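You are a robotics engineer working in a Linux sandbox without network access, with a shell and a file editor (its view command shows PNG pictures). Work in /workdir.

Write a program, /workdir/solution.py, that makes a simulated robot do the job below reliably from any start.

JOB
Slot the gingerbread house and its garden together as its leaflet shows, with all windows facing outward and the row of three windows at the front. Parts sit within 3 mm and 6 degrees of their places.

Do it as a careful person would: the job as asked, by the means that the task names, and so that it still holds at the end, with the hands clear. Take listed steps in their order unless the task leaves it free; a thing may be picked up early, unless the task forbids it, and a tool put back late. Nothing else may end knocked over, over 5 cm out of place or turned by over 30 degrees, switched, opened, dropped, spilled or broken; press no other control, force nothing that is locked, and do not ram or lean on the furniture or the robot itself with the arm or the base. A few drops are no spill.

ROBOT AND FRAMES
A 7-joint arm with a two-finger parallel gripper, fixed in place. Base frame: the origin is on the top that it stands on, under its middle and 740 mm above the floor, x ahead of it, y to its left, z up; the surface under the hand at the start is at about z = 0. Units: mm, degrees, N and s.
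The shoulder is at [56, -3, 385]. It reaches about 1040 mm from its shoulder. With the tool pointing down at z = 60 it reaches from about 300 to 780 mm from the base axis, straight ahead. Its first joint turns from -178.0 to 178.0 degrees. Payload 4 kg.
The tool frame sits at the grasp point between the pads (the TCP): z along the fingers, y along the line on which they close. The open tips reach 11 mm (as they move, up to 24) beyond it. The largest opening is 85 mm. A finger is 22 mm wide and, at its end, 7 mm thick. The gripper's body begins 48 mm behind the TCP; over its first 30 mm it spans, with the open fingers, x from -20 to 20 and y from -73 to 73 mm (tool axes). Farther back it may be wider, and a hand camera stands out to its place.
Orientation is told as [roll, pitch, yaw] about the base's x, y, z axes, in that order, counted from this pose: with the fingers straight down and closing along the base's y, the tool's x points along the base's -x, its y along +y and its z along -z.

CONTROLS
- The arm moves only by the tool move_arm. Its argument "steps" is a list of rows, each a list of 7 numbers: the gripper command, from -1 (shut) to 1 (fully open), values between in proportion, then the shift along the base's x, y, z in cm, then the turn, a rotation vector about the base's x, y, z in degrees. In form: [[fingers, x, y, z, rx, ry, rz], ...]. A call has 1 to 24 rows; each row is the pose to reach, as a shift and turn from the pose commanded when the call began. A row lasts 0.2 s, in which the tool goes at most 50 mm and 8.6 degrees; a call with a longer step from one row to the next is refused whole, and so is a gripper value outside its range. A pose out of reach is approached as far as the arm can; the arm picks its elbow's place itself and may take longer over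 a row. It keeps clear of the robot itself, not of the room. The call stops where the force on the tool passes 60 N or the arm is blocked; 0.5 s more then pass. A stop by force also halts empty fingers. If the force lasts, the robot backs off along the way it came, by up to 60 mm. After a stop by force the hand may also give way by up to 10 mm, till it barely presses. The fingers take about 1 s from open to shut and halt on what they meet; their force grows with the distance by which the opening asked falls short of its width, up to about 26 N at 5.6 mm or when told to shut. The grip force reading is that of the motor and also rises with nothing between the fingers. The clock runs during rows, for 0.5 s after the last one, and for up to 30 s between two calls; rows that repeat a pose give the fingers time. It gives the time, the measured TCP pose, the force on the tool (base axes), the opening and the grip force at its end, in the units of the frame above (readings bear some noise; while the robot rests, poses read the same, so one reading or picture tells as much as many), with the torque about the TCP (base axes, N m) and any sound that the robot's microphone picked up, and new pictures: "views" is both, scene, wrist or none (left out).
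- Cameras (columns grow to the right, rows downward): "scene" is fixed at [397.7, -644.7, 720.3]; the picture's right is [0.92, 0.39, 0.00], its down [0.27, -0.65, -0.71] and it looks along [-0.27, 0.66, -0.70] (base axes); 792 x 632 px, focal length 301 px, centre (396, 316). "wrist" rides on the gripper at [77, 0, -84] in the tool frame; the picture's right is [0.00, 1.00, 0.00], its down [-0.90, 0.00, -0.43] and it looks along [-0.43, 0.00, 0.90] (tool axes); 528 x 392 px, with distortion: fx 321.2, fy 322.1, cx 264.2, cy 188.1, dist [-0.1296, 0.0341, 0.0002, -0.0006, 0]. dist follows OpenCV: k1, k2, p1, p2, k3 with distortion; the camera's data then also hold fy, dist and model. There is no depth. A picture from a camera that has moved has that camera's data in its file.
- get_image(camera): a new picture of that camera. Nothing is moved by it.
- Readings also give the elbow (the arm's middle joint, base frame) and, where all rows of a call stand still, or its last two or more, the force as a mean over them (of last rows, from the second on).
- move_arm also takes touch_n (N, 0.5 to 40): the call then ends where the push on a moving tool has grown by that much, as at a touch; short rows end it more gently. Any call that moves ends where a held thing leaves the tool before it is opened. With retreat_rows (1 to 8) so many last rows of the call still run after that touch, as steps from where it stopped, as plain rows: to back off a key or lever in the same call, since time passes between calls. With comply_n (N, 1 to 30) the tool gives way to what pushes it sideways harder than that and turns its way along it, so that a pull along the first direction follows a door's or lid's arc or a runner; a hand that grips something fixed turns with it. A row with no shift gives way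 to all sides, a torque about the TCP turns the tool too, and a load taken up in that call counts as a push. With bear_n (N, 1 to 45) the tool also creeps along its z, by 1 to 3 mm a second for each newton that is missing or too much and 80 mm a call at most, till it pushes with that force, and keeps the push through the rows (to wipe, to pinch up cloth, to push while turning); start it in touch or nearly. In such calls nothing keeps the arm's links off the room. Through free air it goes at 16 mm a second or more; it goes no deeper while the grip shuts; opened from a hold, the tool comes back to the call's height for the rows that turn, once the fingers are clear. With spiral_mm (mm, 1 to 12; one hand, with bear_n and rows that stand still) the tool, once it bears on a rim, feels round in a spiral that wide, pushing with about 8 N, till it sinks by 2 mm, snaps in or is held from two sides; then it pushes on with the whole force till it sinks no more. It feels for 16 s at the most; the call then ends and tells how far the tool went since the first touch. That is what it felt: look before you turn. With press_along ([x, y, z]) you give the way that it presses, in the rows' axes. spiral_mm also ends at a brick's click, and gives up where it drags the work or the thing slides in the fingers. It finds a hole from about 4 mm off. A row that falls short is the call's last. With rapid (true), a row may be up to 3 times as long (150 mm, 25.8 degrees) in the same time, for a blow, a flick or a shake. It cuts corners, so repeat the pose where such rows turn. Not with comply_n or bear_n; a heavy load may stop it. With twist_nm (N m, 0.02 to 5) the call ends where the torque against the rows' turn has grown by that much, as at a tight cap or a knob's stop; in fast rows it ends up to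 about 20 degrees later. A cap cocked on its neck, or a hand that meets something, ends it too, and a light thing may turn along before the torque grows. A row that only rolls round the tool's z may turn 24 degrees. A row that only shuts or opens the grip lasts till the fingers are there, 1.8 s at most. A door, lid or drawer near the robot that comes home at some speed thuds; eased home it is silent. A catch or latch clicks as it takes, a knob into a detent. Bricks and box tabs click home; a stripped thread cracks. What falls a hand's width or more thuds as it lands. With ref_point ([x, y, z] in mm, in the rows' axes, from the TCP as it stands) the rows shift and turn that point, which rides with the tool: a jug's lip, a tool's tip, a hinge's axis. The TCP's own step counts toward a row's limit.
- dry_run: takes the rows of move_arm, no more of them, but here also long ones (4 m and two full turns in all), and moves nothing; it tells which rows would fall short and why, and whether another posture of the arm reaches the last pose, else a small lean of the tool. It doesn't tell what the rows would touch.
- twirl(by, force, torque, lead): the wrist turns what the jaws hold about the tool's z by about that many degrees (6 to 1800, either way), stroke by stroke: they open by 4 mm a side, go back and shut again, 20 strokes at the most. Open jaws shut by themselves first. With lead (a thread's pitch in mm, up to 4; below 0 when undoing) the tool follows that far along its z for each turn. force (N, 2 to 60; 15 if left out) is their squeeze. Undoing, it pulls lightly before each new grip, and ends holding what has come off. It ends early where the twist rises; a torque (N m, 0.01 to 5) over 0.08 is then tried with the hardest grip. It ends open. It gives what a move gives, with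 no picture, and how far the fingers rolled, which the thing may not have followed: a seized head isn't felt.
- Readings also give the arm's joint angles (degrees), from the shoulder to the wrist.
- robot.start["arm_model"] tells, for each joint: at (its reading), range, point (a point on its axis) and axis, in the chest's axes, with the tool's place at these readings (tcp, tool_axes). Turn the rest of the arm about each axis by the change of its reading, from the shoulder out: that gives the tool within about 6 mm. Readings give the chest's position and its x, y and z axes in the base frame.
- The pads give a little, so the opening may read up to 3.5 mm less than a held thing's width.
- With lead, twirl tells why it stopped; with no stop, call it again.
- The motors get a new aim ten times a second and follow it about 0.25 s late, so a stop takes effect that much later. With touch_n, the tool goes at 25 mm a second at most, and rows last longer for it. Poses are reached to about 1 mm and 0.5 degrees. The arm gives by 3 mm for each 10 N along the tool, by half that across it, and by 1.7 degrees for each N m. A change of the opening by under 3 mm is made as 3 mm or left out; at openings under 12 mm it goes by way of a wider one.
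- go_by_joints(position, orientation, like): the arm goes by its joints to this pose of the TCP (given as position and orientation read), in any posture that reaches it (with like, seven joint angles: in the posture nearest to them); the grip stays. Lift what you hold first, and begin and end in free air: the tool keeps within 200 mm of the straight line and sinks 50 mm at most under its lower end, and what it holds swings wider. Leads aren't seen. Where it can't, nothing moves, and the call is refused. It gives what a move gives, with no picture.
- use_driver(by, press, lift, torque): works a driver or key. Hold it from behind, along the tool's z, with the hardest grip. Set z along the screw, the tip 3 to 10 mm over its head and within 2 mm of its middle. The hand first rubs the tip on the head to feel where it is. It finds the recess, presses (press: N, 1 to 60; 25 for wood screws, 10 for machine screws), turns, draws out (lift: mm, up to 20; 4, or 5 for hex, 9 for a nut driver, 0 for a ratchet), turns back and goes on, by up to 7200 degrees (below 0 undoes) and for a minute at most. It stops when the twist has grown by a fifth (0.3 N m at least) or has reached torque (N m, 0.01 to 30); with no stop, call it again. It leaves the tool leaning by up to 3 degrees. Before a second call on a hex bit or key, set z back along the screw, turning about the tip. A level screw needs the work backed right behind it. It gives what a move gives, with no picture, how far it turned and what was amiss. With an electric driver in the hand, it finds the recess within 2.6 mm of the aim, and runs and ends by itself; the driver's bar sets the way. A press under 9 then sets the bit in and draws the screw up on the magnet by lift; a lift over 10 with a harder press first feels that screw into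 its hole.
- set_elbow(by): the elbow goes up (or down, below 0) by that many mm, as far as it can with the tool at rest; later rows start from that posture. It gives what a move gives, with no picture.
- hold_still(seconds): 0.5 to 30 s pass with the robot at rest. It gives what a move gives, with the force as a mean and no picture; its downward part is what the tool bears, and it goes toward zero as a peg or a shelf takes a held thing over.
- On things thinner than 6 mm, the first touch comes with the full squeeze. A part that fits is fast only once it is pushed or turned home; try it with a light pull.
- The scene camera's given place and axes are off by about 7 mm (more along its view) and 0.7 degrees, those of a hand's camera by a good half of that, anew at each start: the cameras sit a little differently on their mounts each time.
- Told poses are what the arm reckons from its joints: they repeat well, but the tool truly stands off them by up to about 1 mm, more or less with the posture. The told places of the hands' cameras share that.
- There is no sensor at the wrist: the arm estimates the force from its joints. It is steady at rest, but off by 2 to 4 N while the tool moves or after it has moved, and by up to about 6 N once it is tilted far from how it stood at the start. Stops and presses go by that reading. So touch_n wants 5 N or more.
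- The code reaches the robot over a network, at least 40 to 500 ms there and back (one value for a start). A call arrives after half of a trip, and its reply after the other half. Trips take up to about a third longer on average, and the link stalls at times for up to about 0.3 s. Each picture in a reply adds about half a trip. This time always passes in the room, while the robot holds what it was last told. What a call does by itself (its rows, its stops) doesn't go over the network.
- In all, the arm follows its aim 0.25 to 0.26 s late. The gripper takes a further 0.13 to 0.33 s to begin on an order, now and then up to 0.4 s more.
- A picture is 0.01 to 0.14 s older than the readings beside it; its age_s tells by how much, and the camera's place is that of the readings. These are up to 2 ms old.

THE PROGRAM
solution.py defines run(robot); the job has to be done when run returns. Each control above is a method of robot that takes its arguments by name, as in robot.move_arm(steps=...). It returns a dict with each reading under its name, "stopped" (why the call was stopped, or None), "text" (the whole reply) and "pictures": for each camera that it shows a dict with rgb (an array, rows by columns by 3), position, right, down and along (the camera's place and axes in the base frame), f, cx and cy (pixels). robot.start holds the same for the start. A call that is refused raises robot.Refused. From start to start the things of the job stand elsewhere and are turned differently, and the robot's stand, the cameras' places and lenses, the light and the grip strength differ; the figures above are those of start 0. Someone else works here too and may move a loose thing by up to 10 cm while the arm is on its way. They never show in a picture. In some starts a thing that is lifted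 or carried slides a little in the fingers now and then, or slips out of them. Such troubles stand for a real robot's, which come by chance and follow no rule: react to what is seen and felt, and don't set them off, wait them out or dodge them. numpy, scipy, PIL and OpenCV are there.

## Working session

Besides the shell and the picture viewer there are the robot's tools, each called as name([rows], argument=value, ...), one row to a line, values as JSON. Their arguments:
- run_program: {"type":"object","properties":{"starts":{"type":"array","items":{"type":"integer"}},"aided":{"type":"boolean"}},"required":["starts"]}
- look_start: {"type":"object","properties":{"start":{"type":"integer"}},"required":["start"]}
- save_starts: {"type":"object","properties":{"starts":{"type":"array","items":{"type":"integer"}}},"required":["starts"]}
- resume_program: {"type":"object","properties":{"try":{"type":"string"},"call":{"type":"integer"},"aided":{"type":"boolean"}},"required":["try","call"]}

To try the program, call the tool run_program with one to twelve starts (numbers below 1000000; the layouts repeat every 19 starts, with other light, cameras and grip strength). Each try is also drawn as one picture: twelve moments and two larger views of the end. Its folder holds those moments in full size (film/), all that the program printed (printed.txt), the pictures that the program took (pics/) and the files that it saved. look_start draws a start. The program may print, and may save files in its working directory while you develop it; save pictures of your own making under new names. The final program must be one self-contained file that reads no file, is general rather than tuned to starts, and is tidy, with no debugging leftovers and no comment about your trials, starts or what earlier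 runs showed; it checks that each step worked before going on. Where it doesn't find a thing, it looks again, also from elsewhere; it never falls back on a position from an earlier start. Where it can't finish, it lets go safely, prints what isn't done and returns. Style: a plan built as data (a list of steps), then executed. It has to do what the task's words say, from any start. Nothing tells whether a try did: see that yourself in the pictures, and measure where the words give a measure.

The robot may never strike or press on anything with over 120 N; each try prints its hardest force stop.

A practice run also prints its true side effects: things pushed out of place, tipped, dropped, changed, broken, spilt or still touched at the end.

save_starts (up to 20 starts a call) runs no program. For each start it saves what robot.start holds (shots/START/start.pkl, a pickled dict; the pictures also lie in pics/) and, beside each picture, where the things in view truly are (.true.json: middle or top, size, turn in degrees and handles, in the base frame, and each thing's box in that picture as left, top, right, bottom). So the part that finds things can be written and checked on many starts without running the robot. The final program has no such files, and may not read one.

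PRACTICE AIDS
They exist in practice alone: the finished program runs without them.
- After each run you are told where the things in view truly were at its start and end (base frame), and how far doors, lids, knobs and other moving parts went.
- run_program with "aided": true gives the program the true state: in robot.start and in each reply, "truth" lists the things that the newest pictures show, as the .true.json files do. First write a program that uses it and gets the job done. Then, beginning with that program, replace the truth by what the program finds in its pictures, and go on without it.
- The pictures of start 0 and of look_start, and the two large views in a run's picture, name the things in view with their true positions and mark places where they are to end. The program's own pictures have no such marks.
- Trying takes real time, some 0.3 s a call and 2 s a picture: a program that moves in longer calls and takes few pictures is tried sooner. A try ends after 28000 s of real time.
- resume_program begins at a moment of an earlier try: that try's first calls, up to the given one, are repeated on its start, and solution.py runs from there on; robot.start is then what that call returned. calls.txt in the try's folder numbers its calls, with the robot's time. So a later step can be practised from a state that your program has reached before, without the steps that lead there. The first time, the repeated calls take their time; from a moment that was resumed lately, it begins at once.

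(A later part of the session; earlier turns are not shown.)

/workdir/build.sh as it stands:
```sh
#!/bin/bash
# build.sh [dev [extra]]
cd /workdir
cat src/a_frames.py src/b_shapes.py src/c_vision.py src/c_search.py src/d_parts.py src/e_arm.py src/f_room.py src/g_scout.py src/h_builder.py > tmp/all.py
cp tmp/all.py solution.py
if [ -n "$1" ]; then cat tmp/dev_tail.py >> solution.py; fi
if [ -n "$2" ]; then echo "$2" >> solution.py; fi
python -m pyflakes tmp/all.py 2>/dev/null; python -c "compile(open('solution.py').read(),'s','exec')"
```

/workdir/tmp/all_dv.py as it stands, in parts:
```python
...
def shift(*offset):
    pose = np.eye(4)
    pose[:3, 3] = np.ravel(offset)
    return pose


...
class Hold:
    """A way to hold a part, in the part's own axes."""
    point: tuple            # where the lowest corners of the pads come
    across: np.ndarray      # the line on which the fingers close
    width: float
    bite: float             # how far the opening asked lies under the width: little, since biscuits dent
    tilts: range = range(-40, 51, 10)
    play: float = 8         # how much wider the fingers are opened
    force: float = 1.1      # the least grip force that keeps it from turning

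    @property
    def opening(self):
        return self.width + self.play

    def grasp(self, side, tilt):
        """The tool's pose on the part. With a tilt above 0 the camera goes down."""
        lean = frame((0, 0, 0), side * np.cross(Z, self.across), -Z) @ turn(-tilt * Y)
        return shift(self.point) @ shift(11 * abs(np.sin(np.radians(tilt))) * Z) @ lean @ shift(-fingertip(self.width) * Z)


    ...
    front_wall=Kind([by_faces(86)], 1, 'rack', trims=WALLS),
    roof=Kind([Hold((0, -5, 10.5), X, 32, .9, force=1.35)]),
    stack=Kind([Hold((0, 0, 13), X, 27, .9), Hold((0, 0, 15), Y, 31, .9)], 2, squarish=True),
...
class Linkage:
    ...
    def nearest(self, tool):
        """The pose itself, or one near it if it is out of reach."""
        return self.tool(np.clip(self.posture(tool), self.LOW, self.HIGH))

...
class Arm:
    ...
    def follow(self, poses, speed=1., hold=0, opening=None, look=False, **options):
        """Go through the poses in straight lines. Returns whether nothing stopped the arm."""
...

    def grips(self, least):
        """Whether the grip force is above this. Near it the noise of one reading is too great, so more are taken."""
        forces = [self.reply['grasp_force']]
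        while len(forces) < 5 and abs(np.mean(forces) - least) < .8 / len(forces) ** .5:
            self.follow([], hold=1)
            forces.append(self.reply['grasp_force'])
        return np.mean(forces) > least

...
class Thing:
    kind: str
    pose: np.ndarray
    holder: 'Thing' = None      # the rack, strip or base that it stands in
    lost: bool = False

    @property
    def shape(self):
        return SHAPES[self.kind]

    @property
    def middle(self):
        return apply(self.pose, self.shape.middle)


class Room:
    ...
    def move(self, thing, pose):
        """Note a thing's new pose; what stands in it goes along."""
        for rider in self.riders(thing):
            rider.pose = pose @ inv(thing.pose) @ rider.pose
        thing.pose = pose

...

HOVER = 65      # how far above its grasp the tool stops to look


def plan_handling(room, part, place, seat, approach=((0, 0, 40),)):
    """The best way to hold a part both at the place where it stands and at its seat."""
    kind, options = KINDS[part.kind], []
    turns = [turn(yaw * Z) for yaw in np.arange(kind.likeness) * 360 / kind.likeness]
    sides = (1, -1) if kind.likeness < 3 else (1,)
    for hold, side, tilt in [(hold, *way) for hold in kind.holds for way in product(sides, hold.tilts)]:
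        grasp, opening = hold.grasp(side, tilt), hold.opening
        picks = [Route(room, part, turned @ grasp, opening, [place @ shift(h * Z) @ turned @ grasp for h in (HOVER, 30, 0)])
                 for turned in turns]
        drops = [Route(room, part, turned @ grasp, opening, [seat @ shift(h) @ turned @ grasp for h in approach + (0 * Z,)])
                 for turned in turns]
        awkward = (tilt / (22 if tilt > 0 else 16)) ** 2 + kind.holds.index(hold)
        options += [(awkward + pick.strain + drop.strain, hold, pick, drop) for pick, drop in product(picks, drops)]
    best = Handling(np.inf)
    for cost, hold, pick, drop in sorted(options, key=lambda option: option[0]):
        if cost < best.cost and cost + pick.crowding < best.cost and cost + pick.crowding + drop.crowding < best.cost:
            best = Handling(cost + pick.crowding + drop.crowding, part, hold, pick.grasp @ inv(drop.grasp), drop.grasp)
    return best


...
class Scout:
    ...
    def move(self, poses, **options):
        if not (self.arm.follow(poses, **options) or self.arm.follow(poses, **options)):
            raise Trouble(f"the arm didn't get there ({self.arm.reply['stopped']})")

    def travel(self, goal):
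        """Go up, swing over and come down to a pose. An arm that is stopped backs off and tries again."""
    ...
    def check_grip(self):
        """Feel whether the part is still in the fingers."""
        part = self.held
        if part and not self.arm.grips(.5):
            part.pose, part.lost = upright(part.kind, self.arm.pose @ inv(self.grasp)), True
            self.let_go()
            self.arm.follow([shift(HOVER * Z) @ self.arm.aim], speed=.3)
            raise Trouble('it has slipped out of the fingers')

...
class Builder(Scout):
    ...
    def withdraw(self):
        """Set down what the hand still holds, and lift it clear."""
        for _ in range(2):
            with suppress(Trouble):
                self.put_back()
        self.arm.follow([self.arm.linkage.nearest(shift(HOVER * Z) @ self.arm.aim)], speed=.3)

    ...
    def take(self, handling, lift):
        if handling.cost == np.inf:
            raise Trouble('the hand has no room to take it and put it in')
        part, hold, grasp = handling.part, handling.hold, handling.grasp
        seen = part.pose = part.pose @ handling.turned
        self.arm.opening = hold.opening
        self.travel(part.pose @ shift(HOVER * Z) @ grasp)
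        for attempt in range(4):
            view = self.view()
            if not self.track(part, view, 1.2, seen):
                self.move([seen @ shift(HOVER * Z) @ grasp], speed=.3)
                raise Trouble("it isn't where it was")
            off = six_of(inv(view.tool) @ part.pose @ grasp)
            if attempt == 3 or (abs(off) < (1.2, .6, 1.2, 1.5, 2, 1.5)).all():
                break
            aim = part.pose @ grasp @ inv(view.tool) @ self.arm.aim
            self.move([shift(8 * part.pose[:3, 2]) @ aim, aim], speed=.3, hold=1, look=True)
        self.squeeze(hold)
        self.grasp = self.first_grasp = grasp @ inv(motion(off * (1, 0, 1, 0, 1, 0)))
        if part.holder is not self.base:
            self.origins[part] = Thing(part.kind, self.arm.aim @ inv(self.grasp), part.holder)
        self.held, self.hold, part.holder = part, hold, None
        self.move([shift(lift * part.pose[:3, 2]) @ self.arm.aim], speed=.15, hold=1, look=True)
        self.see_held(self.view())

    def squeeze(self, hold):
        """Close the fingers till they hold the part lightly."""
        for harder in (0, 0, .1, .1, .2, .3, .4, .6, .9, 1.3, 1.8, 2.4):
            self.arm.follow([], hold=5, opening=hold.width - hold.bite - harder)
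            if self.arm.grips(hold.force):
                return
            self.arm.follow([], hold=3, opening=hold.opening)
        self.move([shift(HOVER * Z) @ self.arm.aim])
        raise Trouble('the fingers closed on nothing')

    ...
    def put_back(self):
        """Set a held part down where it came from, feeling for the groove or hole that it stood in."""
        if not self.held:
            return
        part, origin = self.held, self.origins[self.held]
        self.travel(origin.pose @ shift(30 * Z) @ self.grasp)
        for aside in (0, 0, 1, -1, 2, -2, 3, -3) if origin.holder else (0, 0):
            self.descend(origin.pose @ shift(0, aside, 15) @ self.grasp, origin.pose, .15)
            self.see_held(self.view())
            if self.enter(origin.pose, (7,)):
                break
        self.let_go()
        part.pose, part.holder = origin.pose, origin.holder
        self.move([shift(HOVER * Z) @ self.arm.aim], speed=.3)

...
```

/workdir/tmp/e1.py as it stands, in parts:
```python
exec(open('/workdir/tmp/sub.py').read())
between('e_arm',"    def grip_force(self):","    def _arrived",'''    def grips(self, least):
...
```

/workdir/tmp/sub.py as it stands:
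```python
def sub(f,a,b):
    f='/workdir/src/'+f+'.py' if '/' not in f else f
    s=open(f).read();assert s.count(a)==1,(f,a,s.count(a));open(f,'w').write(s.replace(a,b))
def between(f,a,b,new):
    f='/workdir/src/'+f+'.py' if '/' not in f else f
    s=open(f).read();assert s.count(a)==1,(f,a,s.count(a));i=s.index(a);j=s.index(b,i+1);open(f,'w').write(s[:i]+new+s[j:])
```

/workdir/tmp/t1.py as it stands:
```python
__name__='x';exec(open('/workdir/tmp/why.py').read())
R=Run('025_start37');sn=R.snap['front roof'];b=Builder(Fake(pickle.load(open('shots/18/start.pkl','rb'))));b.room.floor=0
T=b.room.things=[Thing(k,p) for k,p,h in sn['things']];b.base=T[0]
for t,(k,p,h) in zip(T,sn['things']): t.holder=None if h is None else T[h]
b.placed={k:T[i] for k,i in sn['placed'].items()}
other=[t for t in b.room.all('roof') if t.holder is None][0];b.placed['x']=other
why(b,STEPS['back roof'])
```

```bash
cd /workdir; python - <<'E'
exec(open('/workdir/tmp/sub.py').read())
sub('f_room',"    holder: 'Thing' = None      # the rack","    holder: object = None       # the rack")
E
python tmp/t1.py | cut -c1-160
```

```text
back roof from [131.85 282.76 -39.08] to [137.24 287.17 -46.14]
1 -40 [ 169   88  150  -86   57 -127] sinf gap12.0@0 | [ 163   83  147  -81   60 -131] sinf gap12.0@0
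1 -30 [ 162   80  157  -98   58 -125] sinf gap12.0@0 | [ 157   75  154  -93   58 -127] sinf gap12.0@0
1 -20 [ 151   69  161 -109   59 -129] sinf gap12.0@0 | [ 148   65  159 -105   58 -128] sinf gap12.0@0
1 -10 [ 137   54  162 -117   55 -145] sinf gap12.0@0 | [ 135   52  161 -115   55 -139] sinf gap12.0@0
1 0 [ 122   38  159 -118   43 -169] sinf gap12.0@0 | [ 120   37  159 -121   44 -158] sinf gap12.0@0
1 10 [ 108   26  152 -105   27  160] sinf gap12.0@0 | [ 105   25  154 -115   27  176] sinf gap12.0@0
1 20 [ 98  22 145 -67  19 111] sinf gap12.0@0 | [ 93  19 147 -80  14 127] sinf gap12.0@0
1 30 [ 89  22 137 -27  23  63] sinf gap12.0@0 | [ 83  19 139 -20  17  58] sinf gap12.0@0
1 40 [ 83  25 128  -9  34  40] s1.4 gap12.0@0 | [ 76  22 131   1  29  32] s3.9 gap12.0@0
1 50 [ 78  30 120  -1  46  29] s1.2 gap12.0@0 | [ 71  27 123   7  42  22] s3.4 gap12.0@0
-1 -40 [  83   25  128   -9   34 -140] s2.0 gap12.0@0 | [  76   22  131    1   29 -148] s4.5 gap12.0@0
-1 -30 [  89   22  137  -27   23 -117] sinf gap12.0@0 | [  83   19  139  -20   17 -122] sinf gap12.0@0
-1 -20 [ 98  22 145 -67  19 -69] sinf gap12.0@0 | [ 93  19 147 -80  14 -53] sinf gap12.0@0
-1 -10 [ 108   26  152 -105   27  -20] sinf gap12.0@0 | [ 105   25  154 -115   27   -4] sinf gap12.0@0
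-1 0 [ 122   38  159 -118   43   11] sinf gap12.0@0 | [ 120   37  159 -121   44   22] sinf gap12.0@0
-1 10 [ 137   54  162 -117   55   35] sinf gap12.0@0 | [ 135   52  161 -115   55   41] sinf gap12.0@0
-1 20 [ 151   69  161 -109   59   51] sinf gap12.0@0 | [ 148   65  159 -105   58   52] sinf gap12.0@0
-1 30 [162  80 157 -98  58  55] sinf gap12.0@0 | [157  75 154 -93  58  53] sinf gap12.0@0
-1 40 [169  88 150 -86  57  53] sinf gap12.0@0 | [163  83 147 -81  60  49] sinf gap12.0@0
-1 50 [174  96 142 -74  60  47] sinf gap12.0@0 | [165  91 139 -70  65  45] sinf gap12.0@0
```

```bash
cd /workdir; cat > tmp/e1.py <<'E'
exec(open('/workdir/tmp/sub.py').read())
sub('d_parts',"    force: float = 1.1 ","    hover: float = 65       # how far above its grasp the tool stops to look\n    force: float = 1.1 ")
sub('d_parts',"X, 32, .9, force=1.35)","X, 32, .9, hover=45, force=1.35)")
sub('f_room',"HOVER = 65      # how far above its grasp the tool stops to look\n\n\n","")
sub('f_room',"for h in (HOVER, 30, 0)]","for h in (hold.hover, 30, 0)]")
sub('h_builder',"self.travel(part.pose @ shift(HOVER * Z) @ grasp)","self.travel(part.pose @ shift(hold.hover * Z) @ grasp)")
sub('h_builder',"self.move([seen @ shift(HOVER * Z) @ grasp], speed=.3)","self.move([seen @ shift(hold.hover * Z) @ grasp], speed=.3)")
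sub('h_builder',"        self.move([shift(HOVER * Z) @ self.arm.aim])\n        raise","        self.arm.rise()\n        raise")
sub('h_builder',"        self.move([shift(HOVER * Z) @ self.arm.aim], speed=.3)","        self.arm.rise()")
sub('h_builder',"        self.arm.follow([self.arm.linkage.nearest(shift(HOVER * Z) @ self.arm.aim)], speed=.3)","        self.arm.rise()")
sub('g_scout',"            self.arm.follow([shift(HOVER * Z) @ self.arm.aim], speed=.3)","            self.arm.rise()")
sub('e_arm',"    def grips(self, least):",'''    def rise(self):
        self.follow([shift(65 * Z) @ self.aim], speed=.3)

    def grips(self, least):''')
E
python tmp/e1.py; grep -n HOVER src/*; ./build.sh dev; python tmp/ev.py 024_start41 024_start45 2>&1 | cut -c1-330
```

```text
start41: leafl 48/66 leafl 36/67(5/56) rack 39/74 strip 82/72(11/61) gable 76/83 gable 68/85(18/63) front 70/81(59/77) back_ 74/80(25/62) roof 83/84 roof 82/85(15/56) lamp 87/76(2/35) trunk 83/87(10/61) crown 86/94(15/62) door 83/89(8/64) bay 95/78(16/61) BAD[ -1.  -1. 179.] raili 89/86 raili 89/84(41/74) pilla 98/80(24/47) stac
   plan: bay 8/30 door 1/0 gabl 0/0 gabl 1/20 back 1/10 fron 1/0 roof inf/NONE roof 1/0 stac 1/0 stac 1/0 pot 2/-10 pot 2/-10 trun 3/30 crow 4/10 rail 4/10 rail 4/10 pill 2/10 lamp 2/20 
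start45: leafl 75/48 leafl 67/61(10/57) rack 44/80 strip 85/74(55/65) gable 85/82 gable 77/81(16/63) front 78/75(55/81) back_ 84/79(54/65) roof 86/83 roof 84/81(23/55) lamp 87/77(2/38) trunk 78/87(13/63) crown 83/91(16/63) door 78/91(8/58) BAD[  -1.    0. -180.] bay 94/93(15/62) raili 90/84 raili 88/79(41/73) pilla 93/82(19/56) 
   plan: bay 3/-20 door 1/10 gabl 1/10 gabl 3/30 back 4/10 fron 1/10 roof inf/NONE roof 2/10 stac 2/10 stac 3/-10 pot 4/20 pot 2/0 trun 3/30 crow 4/10 rail 3/0 rail 3/10 pill 1/0 lamp 4/20 
```

run_program(starts=[52,53,54,55,56,57,58,59,60,61,62,64], aided=true)

```text
start 52: the program ran to its end; ended at 1352 s after 606 calls; force stops 0; side effects: none; picture: runs/026_start52/film.png
truly, at the start (base frame, mm): gingerbread base middle [332.0, 289.0, 12.0], turned 86.0 degrees; gingerbread gable middle [256.0, -133.0, 95.0], turned 83.0 degrees; gingerbread gable middle [275.0, 22.0, 95.0], turned 83.0 degrees; gingerbread front wall middle [350.0, -147.0, 60.0], turned 83.0 degrees; gingerbread back wall middle [369.0, 12.0, 60.0], turned 83.0 degrees; gingerbread roof middle [356.0, 524.0, 14.0], turned 94.0 degrees; chimney stack middle [484.0, 484.0, 15.0], turned 70.0 degrees; wafer chimney pot middle [313.0, 633.0, 15.0], turned 104.0 degrees; biscuit railing middle [511.0, -187.0, 24.0], turned 83.0 degrees; gingerbread roof middle [216.0, 559.0, 14.0], turned 88.0 degrees; chimney stack middle [533.0, 286.0, 15.0], turned 1.0 degrees; wafer chimney pot middle [462.0, 625.0, 15.0], turned 105.0 degrees; biscuit railing middle [523.0, -87.0, 24.0], turned 83.0 degrees; iced biscuit door middle [535.0, 12.0, 39.0], turned 83.0 degrees; gingerbread bay window middle [496.0, 696.0, 28.0], turned 17.0 degrees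; tree trunk biscuit middle [442.0, -133.0, 43.0], turned 83.0 degrees
truly, at the end (base frame, mm): gingerbread base middle [332.0, 289.0, 12.0], turned 86.0 degrees; gingerbread gable middle [288.0, 238.0, 102.0], turned 175.0 degrees; gingerbread gable middle [296.0, 346.0, 102.0], turned -4.0 degrees; gingerbread front wall middle [340.0, 289.0, 79.0], turned 86.0 degrees; gingerbread back wall middle [244.0, 296.0, 79.0], turned -94.0 degrees; gingerbread roof middle [251.0, 295.0, 161.0], turned -94.0 degrees; chimney stack middle [288.0, 239.0, 192.0], turned 86.0 degrees; wafer chimney pot middle [297.0, 346.0, 211.0], turned 102.0 degrees; biscuit railing middle [426.0, 262.0, 31.0], turned -94.0 degrees; gingerbread roof middle [333.0, 289.0, 161.0], turned 86.0 degrees; chimney stack middle [297.0, 346.0, 192.0], turned -95.0 degrees; wafer chimney pot middle [289.0, 240.0, 211.0], turned 92.0 degrees; biscuit railing middle [431.0, 330.0, 31.0], turned -94.0 degrees; iced biscuit door middle [352.0, 313.0, 46.0], turned 86.0 degrees; gingerbread bay window middle [354.0, 266.0, 40.0], turned 86.0 degrees; tree trunk biscuit middle [383.0, 203.0, 50.0], turned 86.0 degrees
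placed 18 calls 600 pics 242 sim 1351.9 real 1715 cpu 106

start 53: the program ran to its end; ended at 1099 s after 592 calls; force stops 0; side effects: none; picture: runs/026_start53/film.png
truly, at the start (base frame, mm): gingerbread base middle [392.0, -131.0, 12.0], turned 45.0 degrees; gingerbread gable middle [23.0, -297.0, 95.0], turned 27.0 degrees; gingerbread gable middle [162.0, -225.0, 95.0], turned 27.0 degrees; gingerbread front wall middle [65.0, -382.0, 60.0], turned 27.0 degrees; gingerbread back wall middle [207.0, -308.0, 60.0], turned 27.0 degrees; gingerbread roof middle [557.0, 50.0, 14.0], turned 45.0 degrees; chimney stack middle [609.0, -79.0, 15.0], turned -56.0 degrees; wafer chimney pot middle [645.0, -129.0, 15.0], turned -21.0 degrees; biscuit railing middle [124.0, -538.0, 24.0], turned 27.0 degrees; gingerbread roof middle [482.0, 122.0, 14.0], turned -130.0 degrees; chimney stack middle [762.0, 34.0, 15.0], turned 93.0 degrees; wafer chimney pot middle [712.0, 77.0, 15.0], turned -146.0 degrees; biscuit railing middle [212.0, -492.0, 24.0], turned 27.0 degrees; iced biscuit door middle [301.0, -446.0, 39.0], turned 27.0 degrees; gingerbread bay window middle [653.0, -23.0, 28.0], turned -40.0 degrees; tree trunk biscuit middle [129.0, -451.0, 43.0], turned 27.0 degrees
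truly, at the end (base frame, mm): gingerbread base middle [393.0, -131.0, 12.0], turned 45.0 degrees; gingerbread gable middle [326.0, -141.0, 102.0], turned 135.0 degrees; gingerbread gable middle [403.0, -65.0, 102.0], turned 135.0 degrees; gingerbread front wall middle [398.0, -137.0, 79.0], turned 45.0 degrees; gingerbread back wall middle [330.0, -69.0, 79.0], turned -135.0 degrees; gingerbread roof middle [394.0, -132.0, 161.0], turned 45.0 degrees; chimney stack middle [327.0, -141.0, 192.0], turned -135.0 degrees; wafer chimney pot middle [327.0, -141.0, 211.0], turned -23.0 degrees; biscuit railing middle [494.0, -165.0, 31.0], turned -135.0 degrees; gingerbread roof middle [335.0, -74.0, 161.0], turned -135.0 degrees; chimney stack middle [403.0, -65.0, 192.0], turned 45.0 degrees; wafer chimney pot middle [403.0, -65.0, 211.0], turned 176.0 degrees; biscuit railing middle [447.0, -213.0, 31.0], turned 45.0 degrees; iced biscuit door middle [424.0, -125.0, 46.0], turned 45.0 degrees; gingerbread bay window middle [395.0, -163.0, 40.0], turned 45.0 degrees; tree trunk biscuit middle [375.0, -230.0, 50.0], turned 45.0 degrees
placed 18 calls 590 pics 237 sim 1098.7 real 1404 cpu 103

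start 54: the program ran to its end; ended at 1228 s after 614 calls; force stops 0; side effects: none; picture: runs/026_start54/film.png
truly, at the start (base frame, mm): gingerbread base middle [468.0, -78.0, 12.0], turned 44.0 degrees; gingerbread gable middle [73.0, -286.0, 95.0], turned 47.0 degrees; gingerbread gable middle [180.0, -172.0, 95.0], turned 47.0 degrees; gingerbread front wall middle [142.0, -352.0, 60.0], turned 47.0 degrees; gingerbread back wall middle [251.0, -235.0, 60.0], turned 47.0 degrees; gingerbread roof middle [544.0, 137.0, 14.0], turned -40.0 degrees; chimney stack middle [606.0, -173.0, 15.0], turned -48.0 degrees; wafer chimney pot middle [658.0, -137.0, 15.0], turned -106.0 degrees; biscuit railing middle [249.0, -479.0, 24.0], turned 47.0 degrees; gingerbread roof middle [701.0, 158.0, 14.0], turned -44.0 degrees; chimney stack middle [879.0, 140.0, 15.0], turned -40.0 degrees; wafer chimney pot middle [637.0, 329.0, 15.0], turned 174.0 degrees; biscuit railing middle [317.0, -406.0, 24.0], turned 47.0 degrees; iced biscuit door middle [385.0, -333.0, 39.0], turned 47.0 degrees; gingerbread bay window middle [771.0, 284.0, 28.0], turned -13.0 degrees; tree trunk biscuit middle [225.0, -395.0, 43.0], turned 47.0 degrees
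truly, at the end (base frame, mm): gingerbread base middle [468.0, -78.0, 12.0], turned 44.0 degrees; gingerbread gable middle [401.0, -88.0, 102.0], turned 134.0 degrees; gingerbread gable middle [478.0, -12.0, 102.0], turned 134.0 degrees; gingerbread front wall middle [142.0, -352.0, 60.0], turned 47.0 degrees; gingerbread back wall middle [406.0, -15.0, 79.0], turned -136.0 degrees; gingerbread roof middle [411.0, -20.0, 161.0], turned -136.0 degrees; chimney stack middle [479.0, -12.0, 192.0], turned -135.0 degrees; wafer chimney pot middle [402.0, -88.0, 211.0], turned -117.0 degrees; biscuit railing middle [570.0, -113.0, 31.0], turned -135.0 degrees; gingerbread roof middle [469.0, -80.0, 161.0], turned 44.0 degrees; chimney stack middle [401.0, -88.0, 192.0], turned 45.0 degrees; wafer chimney pot middle [479.0, -12.0, 211.0], turned 80.0 degrees; biscuit railing middle [521.0, -161.0, 31.0], turned -136.0 degrees; iced biscuit door middle [499.0, -73.0, 46.0], turned 44.0 degrees; gingerbread bay window middle [470.0, -111.0, 40.0], turned 44.0 degrees; tree trunk biscuit middle [450.0, -177.0, 50.0], turned 44.0 degrees
front wall: it isn't where it was
front wall: it isn't where it was
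front wall: it isn't where it was
front wall: it isn't where it was
front wall: it isn't where it was
SKIP front wall the front wall wouldn't go in
placed 17 calls 610 pics 254 sim 1227.5 real 1549 cpu 93

start 55: the program ran to its end; ended at 1455 s after 755 calls; force stops 0; side effects: none; picture: runs/026_start55/film.png
truly, at the start (base frame, mm): gingerbread base middle [336.0, 281.0, 12.0], turned 86.0 degrees; gingerbread gable middle [248.0, -113.0, 95.0], turned 86.0 degrees; gingerbread gable middle [259.0, 43.0, 95.0], turned 86.0 degrees; gingerbread front wall middle [343.0, -121.0, 60.0], turned 86.0 degrees; gingerbread back wall middle [354.0, 39.0, 60.0], turned 86.0 degrees; gingerbread roof middle [403.0, 527.0, 14.0], turned -97.0 degrees; chimney stack middle [544.0, 240.0, 15.0], turned 134.0 degrees; biscuit railing middle [506.0, -152.0, 24.0], turned 86.0 degrees; gingerbread roof middle [202.0, 521.0, 14.0], turned -103.0 degrees; chimney stack middle [316.0, 573.0, 15.0], turned -179.0 degrees; wafer chimney pot middle [293.0, 451.0, 15.0], turned -122.0 degrees; biscuit railing middle [513.0, -52.0, 24.0], turned 86.0 degrees; iced biscuit door middle [520.0, 48.0, 39.0], turned 86.0 degrees; gingerbread bay window middle [550.0, 476.0, 28.0], turned 125.0 degrees; tree trunk biscuit middle [435.0, -102.0, 43.0], turned 86.0 degrees; tree crown biscuit middle [442.0, 8.0, 34.0], turned 86.0 degrees
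truly, at the end (base frame, mm): gingerbread base middle [335.0, 281.0, 12.0], turned 86.0 degrees; gingerbread gable middle [292.0, 230.0, 102.0], turned 176.0 degrees; gingerbread gable middle [299.0, 337.0, 102.0], turned -4.0 degrees; gingerbread front wall middle [344.0, 280.0, 79.0], turned 86.0 degrees; gingerbread back wall middle [247.0, 287.0, 79.0], turned -94.0 degrees; gingerbread roof middle [254.0, 286.0, 161.0], turned -94.0 degrees; chimney stack middle [292.0, 230.0, 192.0], turned 87.0 degrees; wafer chimney pot middle [292.0, 230.0, 211.0], turned -66.0 degrees; biscuit railing middle [430.0, 255.0, 31.0], turned -93.0 degrees; gingerbread roof middle [337.0, 281.0, 161.0], turned 86.0 degrees; chimney stack middle [299.0, 338.0, 192.0], turned 86.0 degrees; wafer chimney pot middle [299.0, 338.0, 211.0], turned -134.0 degrees; biscuit railing middle [434.0, 323.0, 31.0], turned -93.0 degrees; gingerbread bay window middle [358.0, 259.0, 40.0], turned 87.0 degrees; tree trunk biscuit middle [388.0, 196.0, 50.0], turned 87.0 degrees; tree crown biscuit middle [388.0, 196.0, 64.0], turned -3.0 degrees
right railing: it has slid in the fingers
pillar box: it has slipped out of the fingers
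Not done: pillar box, lamp post (a pillar box is nowhere to be seen)
placed 16 calls 747 pics 292 sim 1455.2 real 1800 cpu 116

start 56: the program ran to its end; ended at 1363 s after 593 calls; force stops 0; side effects: none; picture: runs/026_start56/film.png
truly, at the start (base frame, mm): gingerbread base middle [191.0, 332.0, 12.0], turned 134.0 degrees; gingerbread gable middle [439.0, -85.0, 95.0], turned 143.0 degrees; gingerbread gable middle [315.0, 10.0, 95.0], turned 143.0 degrees; gingerbread front wall middle [498.0, -10.0, 60.0], turned 143.0 degrees; gingerbread back wall middle [371.0, 87.0, 60.0], turned 143.0 degrees; gingerbread roof middle [75.0, 591.0, 14.0], turned 139.0 degrees; chimney stack middle [322.0, 458.0, 15.0], turned -6.0 degrees; wafer chimney pot middle [-41.0, 639.0, 15.0], turned -1.0 degrees; biscuit railing middle [614.0, 109.0, 24.0], turned 143.0 degrees; gingerbread roof middle [-70.0, 443.0, 14.0], turned 143.0 degrees; chimney stack middle [171.0, 641.0, 15.0], turned 39.0 degrees; wafer chimney pot middle [-43.0, 539.0, 15.0], turned -59.0 degrees; biscuit railing middle [534.0, 170.0, 24.0], turned 143.0 degrees; iced biscuit door middle [454.0, 230.0, 39.0], turned 143.0 degrees; gingerbread bay window middle [-18.0, 712.0, 28.0], turned 143.0 degrees; tree trunk biscuit middle [533.0, 77.0, 43.0], turned 143.0 degrees
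truly, at the end (base frame, mm): gingerbread base middle [191.0, 332.0, 12.0], turned 134.0 degrees; gingerbread gable middle [199.0, 266.0, 102.0], turned -136.0 degrees; gingerbread gable middle [125.0, 344.0, 102.0], turned -136.0 degrees; gingerbread front wall middle [197.0, 338.0, 79.0], turned 134.0 degrees; gingerbread back wall middle [128.0, 271.0, 79.0], turned -46.0 degrees; gingerbread roof middle [132.0, 276.0, 161.0], turned -46.0 degrees; chimney stack middle [199.0, 265.0, 192.0], turned -46.0 degrees; wafer chimney pot middle [199.0, 266.0, 211.0], turned -16.0 degrees; biscuit railing middle [275.0, 385.0, 31.0], turned 134.0 degrees; gingerbread roof middle [192.0, 333.0, 161.0], turned 134.0 degrees; chimney stack middle [124.0, 344.0, 192.0], turned -46.0 degrees; biscuit railing middle [228.0, 434.0, 31.0], turned -46.0 degrees; iced biscuit door middle [187.0, 364.0, 46.0], turned 134.0 degrees; gingerbread bay window middle [224.0, 334.0, 40.0], turned 133.0 degrees; tree trunk biscuit middle [290.0, 313.0, 50.0], turned 134.0 degrees; tree crown biscuit middle [290.0, 314.0, 64.0], turned -136.0 degrees
placed 18 calls 587 pics 243 sim 1362.5 real 1725 cpu 98

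start 57: the program ran to its end; ended at 1149 s after 617 calls; force stops 0; side effects: none; picture: runs/026_start57/film.png
truly, at the start (base frame, mm): gingerbread base middle [384.0, -123.0, 12.0], turned 44.0 degrees; gingerbread gable middle [13.0, -300.0, 95.0], turned 27.0 degrees; gingerbread gable middle [151.0, -228.0, 95.0], turned 27.0 degrees; gingerbread front wall middle [55.0, -386.0, 60.0], turned 27.0 degrees; gingerbread back wall middle [197.0, -312.0, 60.0], turned 27.0 degrees; gingerbread roof middle [552.0, -7.0, 14.0], turned -54.0 degrees; chimney stack middle [751.0, 129.0, 15.0], turned 139.0 degrees; wafer chimney pot middle [609.0, 102.0, 15.0], turned -84.0 degrees; biscuit railing middle [113.0, -541.0, 24.0], turned 27.0 degrees; gingerbread roof middle [489.0, 133.0, 14.0], turned 45.0 degrees; chimney stack middle [754.0, 59.0, 15.0], turned -146.0 degrees; wafer chimney pot middle [699.0, -38.0, 15.0], turned -79.0 degrees; biscuit railing middle [202.0, -495.0, 24.0], turned 27.0 degrees; iced biscuit door middle [291.0, -449.0, 39.0], turned 27.0 degrees; gingerbread bay window middle [822.0, 19.0, 28.0], turned -15.0 degrees; tree trunk biscuit middle [118.0, -454.0, 43.0], turned 27.0 degrees
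truly, at the end (base frame, mm): gingerbread base middle [384.0, -124.0, 12.0], turned 44.0 degrees; gingerbread gable middle [395.0, -57.0, 102.0], turned 134.0 degrees; gingerbread gable middle [318.0, -133.0, 102.0], turned 134.0 degrees; gingerbread front wall middle [390.0, -130.0, 79.0], turned 44.0 degrees; gingerbread back wall middle [323.0, -60.0, 79.0], turned -136.0 degrees; gingerbread roof middle [328.0, -66.0, 161.0], turned -136.0 degrees; chimney stack middle [396.0, -58.0, 192.0], turned 44.0 degrees; wafer chimney pot middle [396.0, -58.0, 211.0], turned -109.0 degrees; biscuit railing middle [437.0, -207.0, 31.0], turned 45.0 degrees; gingerbread roof middle [385.0, -125.0, 161.0], turned 44.0 degrees; chimney stack middle [318.0, -133.0, 192.0], turned -136.0 degrees; wafer chimney pot middle [318.0, -133.0, 211.0], turned -89.0 degrees; biscuit railing middle [486.0, -159.0, 31.0], turned 44.0 degrees; iced biscuit door middle [416.0, -119.0, 46.0], turned 44.0 degrees; gingerbread bay window middle [386.0, -156.0, 40.0], turned 44.0 degrees; tree trunk biscuit middle [366.0, -222.0, 50.0], turned 44.0 degrees
placed 18 calls 613 pics 237 sim 1149.2 real 1503 cpu 100

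start 58: the program ran to its end; ended at 1323 s after 606 calls; force stops 0; side effects: none; picture: runs/026_start58/film.png
truly, at the start (base frame, mm): gingerbread base middle [454.0, -160.0, 12.0], turned 49.0 degrees; gingerbread gable middle [39.0, -328.0, 95.0], turned 47.0 degrees; gingerbread gable middle [146.0, -215.0, 95.0], turned 47.0 degrees; gingerbread front wall middle [106.0, -395.0, 60.0], turned 47.0 degrees; gingerbread back wall middle [216.0, -279.0, 60.0], turned 47.0 degrees; gingerbread roof middle [573.0, 61.0, 14.0], turned 45.0 degrees; chimney stack middle [641.0, -13.0, 15.0], turned 53.0 degrees; wafer chimney pot middle [691.0, 23.0, 15.0], turned -28.0 degrees; biscuit railing middle [212.0, -523.0, 24.0], turned 47.0 degrees; gingerbread roof middle [507.0, 157.0, 14.0], turned 50.0 degrees; chimney stack middle [709.0, -71.0, 15.0], turned -143.0 degrees; wafer chimney pot middle [722.0, 66.0, 15.0], turned 48.0 degrees; biscuit railing middle [281.0, -450.0, 24.0], turned 47.0 degrees; iced biscuit door middle [350.0, -377.0, 39.0], turned 47.0 degrees; gingerbread bay window middle [714.0, 140.0, 28.0], turned -160.0 degrees; tree trunk biscuit middle [189.0, -438.0, 43.0], turned 47.0 degrees
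truly, at the end (base frame, mm): gingerbread base middle [454.0, -160.0, 12.0], turned 49.0 degrees; gingerbread gable middle [388.0, -174.0, 102.0], turned 139.0 degrees; gingerbread gable middle [459.0, -92.0, 102.0], turned 139.0 degrees; gingerbread front wall middle [459.0, -165.0, 79.0], turned 49.0 degrees; gingerbread back wall middle [387.0, -102.0, 79.0], turned -131.0 degrees; gingerbread roof middle [455.0, -160.0, 161.0], turned 49.0 degrees; chimney stack middle [388.0, -174.0, 192.0], turned 49.0 degrees; wafer chimney pot middle [389.0, -174.0, 211.0], turned -43.0 degrees; biscuit railing middle [514.0, -238.0, 31.0], turned 49.0 degrees; gingerbread roof middle [392.0, -106.0, 161.0], turned -131.0 degrees; chimney stack middle [459.0, -92.0, 192.0], turned -130.0 degrees; wafer chimney pot middle [459.0, -92.0, 211.0], turned 28.0 degrees; biscuit railing middle [559.0, -186.0, 31.0], turned -131.0 degrees; iced biscuit door middle [485.0, -152.0, 46.0], turned 49.0 degrees; gingerbread bay window middle [459.0, -192.0, 40.0], turned 49.0 degrees; tree trunk biscuit middle [444.0, -260.0, 50.0], turned 49.0 degrees
front wall: it isn't where it was
right stack: it isn't where it was
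placed 18 calls 603 pics 253 sim 1323.1 real 1700 cpu 103

start 59: the program ran to its end; ended at 1298 s after 588 calls; force stops 0; side effects: none; picture: runs/026_start59/film.png
truly, at the start (base frame, mm): gingerbread base middle [410.0, -156.0, 12.0], turned 40.0 degrees; gingerbread gable middle [6.0, -352.0, 95.0], turned 49.0 degrees; gingerbread gable middle [108.0, -234.0, 95.0], turned 49.0 degrees; gingerbread front wall middle [76.0, -416.0, 60.0], turned 49.0 degrees; gingerbread back wall middle [181.0, -295.0, 60.0], turned 49.0 degrees; gingerbread roof middle [570.0, 52.0, 14.0], turned 45.0 degrees; chimney stack middle [669.0, -91.0, 15.0], turned 5.0 degrees; wafer chimney pot middle [767.0, 81.0, 15.0], turned 8.0 degrees; biscuit railing middle [188.0, -539.0, 24.0], turned 49.0 degrees; gingerbread roof middle [522.0, 141.0, 14.0], turned -137.0 degrees; chimney stack middle [624.0, -42.0, 15.0], turned -103.0 degrees; wafer chimney pot middle [757.0, -17.0, 15.0], turned 78.0 degrees; biscuit railing middle [254.0, -463.0, 24.0], turned 49.0 degrees; iced biscuit door middle [319.0, -388.0, 39.0], turned 49.0 degrees; gingerbread bay window middle [674.0, 32.0, 28.0], turned 91.0 degrees; tree trunk biscuit middle [161.0, -456.0, 43.0], turned 49.0 degrees
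truly, at the end (base frame, mm): gingerbread base middle [410.0, -156.0, 12.0], turned 40.0 degrees; gingerbread gable middle [343.0, -160.0, 102.0], turned 130.0 degrees; gingerbread gable middle [425.0, -90.0, 102.0], turned 130.0 degrees; gingerbread front wall middle [415.0, -161.0, 79.0], turned 40.0 degrees; gingerbread back wall middle [353.0, -88.0, 79.0], turned -140.0 degrees; gingerbread roof middle [410.0, -156.0, 161.0], turned 40.0 degrees; chimney stack middle [425.0, -90.0, 192.0], turned 41.0 degrees; wafer chimney pot middle [344.0, -160.0, 211.0], turned 64.0 degrees; biscuit railing middle [509.0, -198.0, 31.0], turned -140.0 degrees; gingerbread roof middle [357.0, -93.0, 161.0], turned -140.0 degrees; chimney stack middle [344.0, -160.0, 192.0], turned -140.0 degrees; wafer chimney pot middle [426.0, -90.0, 211.0], turned 67.0 degrees; biscuit railing middle [457.0, -242.0, 31.0], turned 40.0 degrees; iced biscuit door middle [442.0, -153.0, 46.0], turned 40.0 degrees; gingerbread bay window middle [410.0, -188.0, 40.0], turned 41.0 degrees; tree trunk biscuit middle [385.0, -253.0, 50.0], turned 40.0 degrees
placed 18 calls 586 pics 240 sim 1298.0 real 1642 cpu 108

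start 60: the program ran to its end; ended at 1206 s after 616 calls; force stops 0; side effects: none; picture: runs/026_start60/film.png
truly, at the start (base frame, mm): gingerbread base middle [177.0, 387.0, 12.0], turned 134.0 degrees; gingerbread gable middle [397.0, -13.0, 95.0], turned 145.0 degrees; gingerbread gable middle [270.0, 77.0, 95.0], turned 145.0 degrees; gingerbread front wall middle [453.0, 63.0, 60.0], turned 145.0 degrees; gingerbread back wall middle [323.0, 155.0, 60.0], turned 145.0 degrees; gingerbread roof middle [-17.0, 635.0, 14.0], turned 48.0 degrees; chimney stack middle [50.0, 506.0, 15.0], turned 27.0 degrees; wafer chimney pot middle [48.0, 752.0, 15.0], turned 22.0 degrees; biscuit railing middle [565.0, 186.0, 24.0], turned 145.0 degrees; gingerbread roof middle [-88.0, 454.0, 14.0], turned 133.0 degrees; chimney stack middle [342.0, 461.0, 15.0], turned 10.0 degrees; wafer chimney pot middle [-22.0, 730.0, 15.0], turned 98.0 degrees; biscuit railing middle [483.0, 244.0, 24.0], turned 145.0 degrees; iced biscuit door middle [402.0, 302.0, 39.0], turned 145.0 degrees; gingerbread bay window middle [-67.0, 751.0, 28.0], turned 28.0 degrees; tree trunk biscuit middle [485.0, 151.0, 43.0], turned 145.0 degrees
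truly, at the end (base frame, mm): gingerbread base middle [177.0, 387.0, 12.0], turned 134.0 degrees; gingerbread gable middle [185.0, 321.0, 102.0], turned -136.0 degrees; gingerbread gable middle [110.0, 399.0, 102.0], turned -136.0 degrees; gingerbread front wall middle [183.0, 393.0, 79.0], turned 134.0 degrees; gingerbread back wall middle [113.0, 326.0, 79.0], turned -46.0 degrees; gingerbread roof middle [178.0, 388.0, 161.0], turned 134.0 degrees; chimney stack middle [186.0, 321.0, 192.0], turned -46.0 degrees; wafer chimney pot middle [110.0, 399.0, 211.0], turned 1.0 degrees; biscuit railing middle [213.0, 489.0, 31.0], turned -46.0 degrees; gingerbread roof middle [118.0, 331.0, 161.0], turned -46.0 degrees; chimney stack middle [110.0, 399.0, 192.0], turned -46.0 degrees; wafer chimney pot middle [185.0, 321.0, 211.0], turned 66.0 degrees; biscuit railing middle [260.0, 440.0, 31.0], turned -46.0 degrees; iced biscuit door middle [172.0, 419.0, 46.0], turned 134.0 degrees; gingerbread bay window middle [209.0, 390.0, 40.0], turned 134.0 degrees; tree trunk biscuit middle [276.0, 369.0, 50.0], turned 134.0 degrees
placed 18 calls 606 pics 245 sim 1206.1 real 1585 cpu 110

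start 61: the program ran to its end; ended at 1322 s after 647 calls; force stops 0; side effects: none; picture: runs/026_start61/film.png
truly, at the start (base frame, mm): gingerbread base middle [392.0, -131.0, 12.0], turned 45.0 degrees; gingerbread gable middle [8.0, -287.0, 95.0], turned 31.0 degrees; gingerbread gable middle [143.0, -207.0, 95.0], turned 31.0 degrees; gingerbread front wall middle [55.0, -369.0, 60.0], turned 31.0 degrees; gingerbread back wall middle [193.0, -288.0, 60.0], turned 31.0 degrees; gingerbread roof middle [577.0, -56.0, 14.0], turned -43.0 degrees; chimney stack middle [767.0, -8.0, 15.0], turned -157.0 degrees; wafer chimney pot middle [725.0, 165.0, 15.0], turned -77.0 degrees; biscuit railing middle [123.0, -521.0, 24.0], turned 31.0 degrees; gingerbread roof middle [492.0, 130.0, 14.0], turned 29.0 degrees; chimney stack middle [661.0, 13.0, 15.0], turned 134.0 degrees; wafer chimney pot middle [562.0, 332.0, 15.0], turned 119.0 degrees; biscuit railing middle [208.0, -470.0, 24.0], turned 31.0 degrees; iced biscuit door middle [294.0, -419.0, 39.0], turned 31.0 degrees; gingerbread bay window middle [605.0, 45.0, 28.0], turned 89.0 degrees; tree trunk biscuit middle [123.0, -434.0, 43.0], turned 31.0 degrees
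truly, at the end (base frame, mm): gingerbread base middle [392.0, -130.0, 12.0], turned 45.0 degrees; gingerbread gable middle [326.0, -141.0, 102.0], turned 135.0 degrees; gingerbread gable middle [402.0, -65.0, 102.0], turned 135.0 degrees; gingerbread front wall middle [398.0, -137.0, 79.0], turned 45.0 degrees; gingerbread back wall middle [330.0, -69.0, 79.0], turned -135.0 degrees; gingerbread roof middle [335.0, -74.0, 161.0], turned -135.0 degrees; chimney stack middle [326.0, -141.0, 192.0], turned -135.0 degrees; wafer chimney pot middle [403.0, -65.0, 211.0], turned -101.0 degrees; biscuit railing middle [446.0, -212.0, 31.0], turned 45.0 degrees; gingerbread roof middle [393.0, -132.0, 161.0], turned 45.0 degrees; chimney stack middle [403.0, -65.0, 192.0], turned 45.0 degrees; wafer chimney pot middle [326.0, -142.0, 211.0], turned 67.0 degrees; biscuit railing middle [494.0, -165.0, 31.0], turned -135.0 degrees; iced biscuit door middle [423.0, -126.0, 46.0], turned 45.0 degrees; gingerbread bay window middle [395.0, -163.0, 40.0], turned 45.0 degrees; tree trunk biscuit middle [375.0, -230.0, 50.0], turned 45.0 degrees
left railing: it has slid in the fingers
placed 18 calls 643 pics 277 sim 1321.7 real 1755 cpu 133

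start 62: the program ran to its end; ended at 1168 s after 601 calls; force stops 0; side effects: none; picture: runs/026_start62/film.png
truly, at the start (base frame, mm): gingerbread base middle [124.0, 420.0, 12.0], turned 135.0 degrees; gingerbread gable middle [311.0, 34.0, 95.0], turned 133.0 degrees; gingerbread gable middle [204.0, 147.0, 95.0], turned 133.0 degrees; gingerbread front wall middle [381.0, 97.0, 60.0], turned 133.0 degrees; gingerbread back wall middle [271.0, 214.0, 60.0], turned 133.0 degrees; gingerbread roof middle [-52.0, 570.0, 14.0], turned 135.0 degrees; chimney stack middle [-114.0, 732.0, 15.0], turned -149.0 degrees; wafer chimney pot middle [-201.0, 600.0, 15.0], turned 173.0 degrees; biscuit railing middle [515.0, 196.0, 24.0], turned 133.0 degrees; gingerbread roof middle [-148.0, 498.0, 14.0], turned 136.0 degrees; chimney stack middle [-4.0, 635.0, 15.0], turned 143.0 degrees; wafer chimney pot middle [-154.0, 615.0, 15.0], turned -169.0 degrees; biscuit railing middle [446.0, 269.0, 24.0], turned 133.0 degrees; iced biscuit door middle [377.0, 342.0, 39.0], turned 133.0 degrees; gingerbread bay window middle [0.0, 719.0, 28.0], turned -146.0 degrees; tree trunk biscuit middle [429.0, 177.0, 43.0], turned 133.0 degrees
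truly, at the end (base frame, mm): gingerbread base middle [124.0, 420.0, 12.0], turned 135.0 degrees; gingerbread gable middle [134.0, 354.0, 102.0], turned -135.0 degrees; gingerbread gable middle [58.0, 430.0, 102.0], turned -135.0 degrees; gingerbread front wall middle [130.0, 426.0, 79.0], turned 135.0 degrees; gingerbread back wall middle [62.0, 358.0, 79.0], turned -45.0 degrees; gingerbread roof middle [67.0, 363.0, 161.0], turned -45.0 degrees; chimney stack middle [58.0, 430.0, 192.0], turned 135.0 degrees; wafer chimney pot middle [135.0, 354.0, 211.0], turned -136.0 degrees; biscuit railing middle [206.0, 474.0, 31.0], turned -45.0 degrees; gingerbread roof middle [125.0, 421.0, 161.0], turned 135.0 degrees; chimney stack middle [135.0, 354.0, 192.0], turned 135.0 degrees; wafer chimney pot middle [59.0, 431.0, 211.0], turned -106.0 degrees; biscuit railing middle [158.0, 522.0, 31.0], turned -45.0 degrees; iced biscuit door middle [119.0, 452.0, 46.0], turned 135.0 degrees; gingerbread bay window middle [157.0, 423.0, 40.0], turned 134.0 degrees; tree trunk biscuit middle [223.0, 403.0, 50.0], turned 135.0 degrees
placed 18 calls 590 pics 243 sim 1167.5 real 1546 cpu 100

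start 64: the program ran to its end; ended at 1221 s after 688 calls; force stops 0; side effects: none; picture: runs/026_start64/film.png
truly, at the start (base frame, mm): gingerbread base middle [124.0, 378.0, 12.0], turned 138.0 degrees; gingerbread gable middle [336.0, 43.0, 95.0], turned 135.0 degrees; gingerbread gable middle [226.0, 154.0, 95.0], turned 135.0 degrees; gingerbread front wall middle [405.0, 109.0, 60.0], turned 135.0 degrees; gingerbread back wall middle [292.0, 222.0, 60.0], turned 135.0 degrees; gingerbread roof middle [-52.0, 570.0, 14.0], turned 135.0 degrees; chimney stack middle [326.0, 421.0, 15.0], turned -63.0 degrees; wafer chimney pot middle [-10.0, 666.0, 15.0], turned -108.0 degrees; biscuit railing middle [536.0, 211.0, 24.0], turned 135.0 degrees; gingerbread roof middle [-130.0, 494.0, 14.0], turned 136.0 degrees; chimney stack middle [-149.0, 704.0, 15.0], turned 122.0 degrees; wafer chimney pot middle [-219.0, 582.0, 15.0], turned -121.0 degrees; biscuit railing middle [466.0, 282.0, 24.0], turned 135.0 degrees; iced biscuit door middle [395.0, 353.0, 39.0], turned 135.0 degrees; gingerbread bay window middle [-6.0, 744.0, 28.0], turned 112.0 degrees; tree trunk biscuit middle [451.0, 190.0, 43.0], turned 135.0 degrees
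truly, at the end (base frame, mm): gingerbread base middle [124.0, 378.0, 12.0], turned 138.0 degrees; gingerbread gable middle [136.0, 312.0, 102.0], turned -133.0 degrees; gingerbread gable middle [57.0, 385.0, 102.0], turned -133.0 degrees; gingerbread front wall middle [129.0, 383.0, 79.0], turned 138.0 degrees; gingerbread back wall middle [63.0, 314.0, 79.0], turned -42.0 degrees; gingerbread roof middle [-52.0, 570.0, 14.0], turned 135.0 degrees; chimney stack middle [136.0, 313.0, 192.0], turned -43.0 degrees; biscuit railing middle [153.0, 481.0, 31.0], turned -42.0 degrees; gingerbread roof middle [125.0, 379.0, 161.0], turned 138.0 degrees; chimney stack middle [57.0, 385.0, 192.0], turned 138.0 degrees; wafer chimney pot middle [136.0, 313.0, 211.0], turned -68.0 degrees; biscuit railing middle [203.0, 435.0, 31.0], turned -43.0 degrees; iced biscuit door middle [117.0, 410.0, 46.0], turned 138.0 degrees; gingerbread bay window middle [155.0, 382.0, 40.0], turned 138.0 degrees; tree trunk biscuit middle [224.0, 366.0, 50.0], turned 137.0 degrees; tree crown biscuit middle [224.0, 366.0, 64.0], turned -133.0 degrees
back roof: the hand has no room to take it and put it in
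back roof: the hand has no room to take it and put it in
back roof: the hand has no room to take it and put it in
back roof: the hand has no room to take it and put it in
back roof: the hand has no room to take it and put it in
SKIP back roof the back roof wouldn't go in
placed 17 calls 677 pics 266 sim 1221.2 real 1595 cpu 105
```

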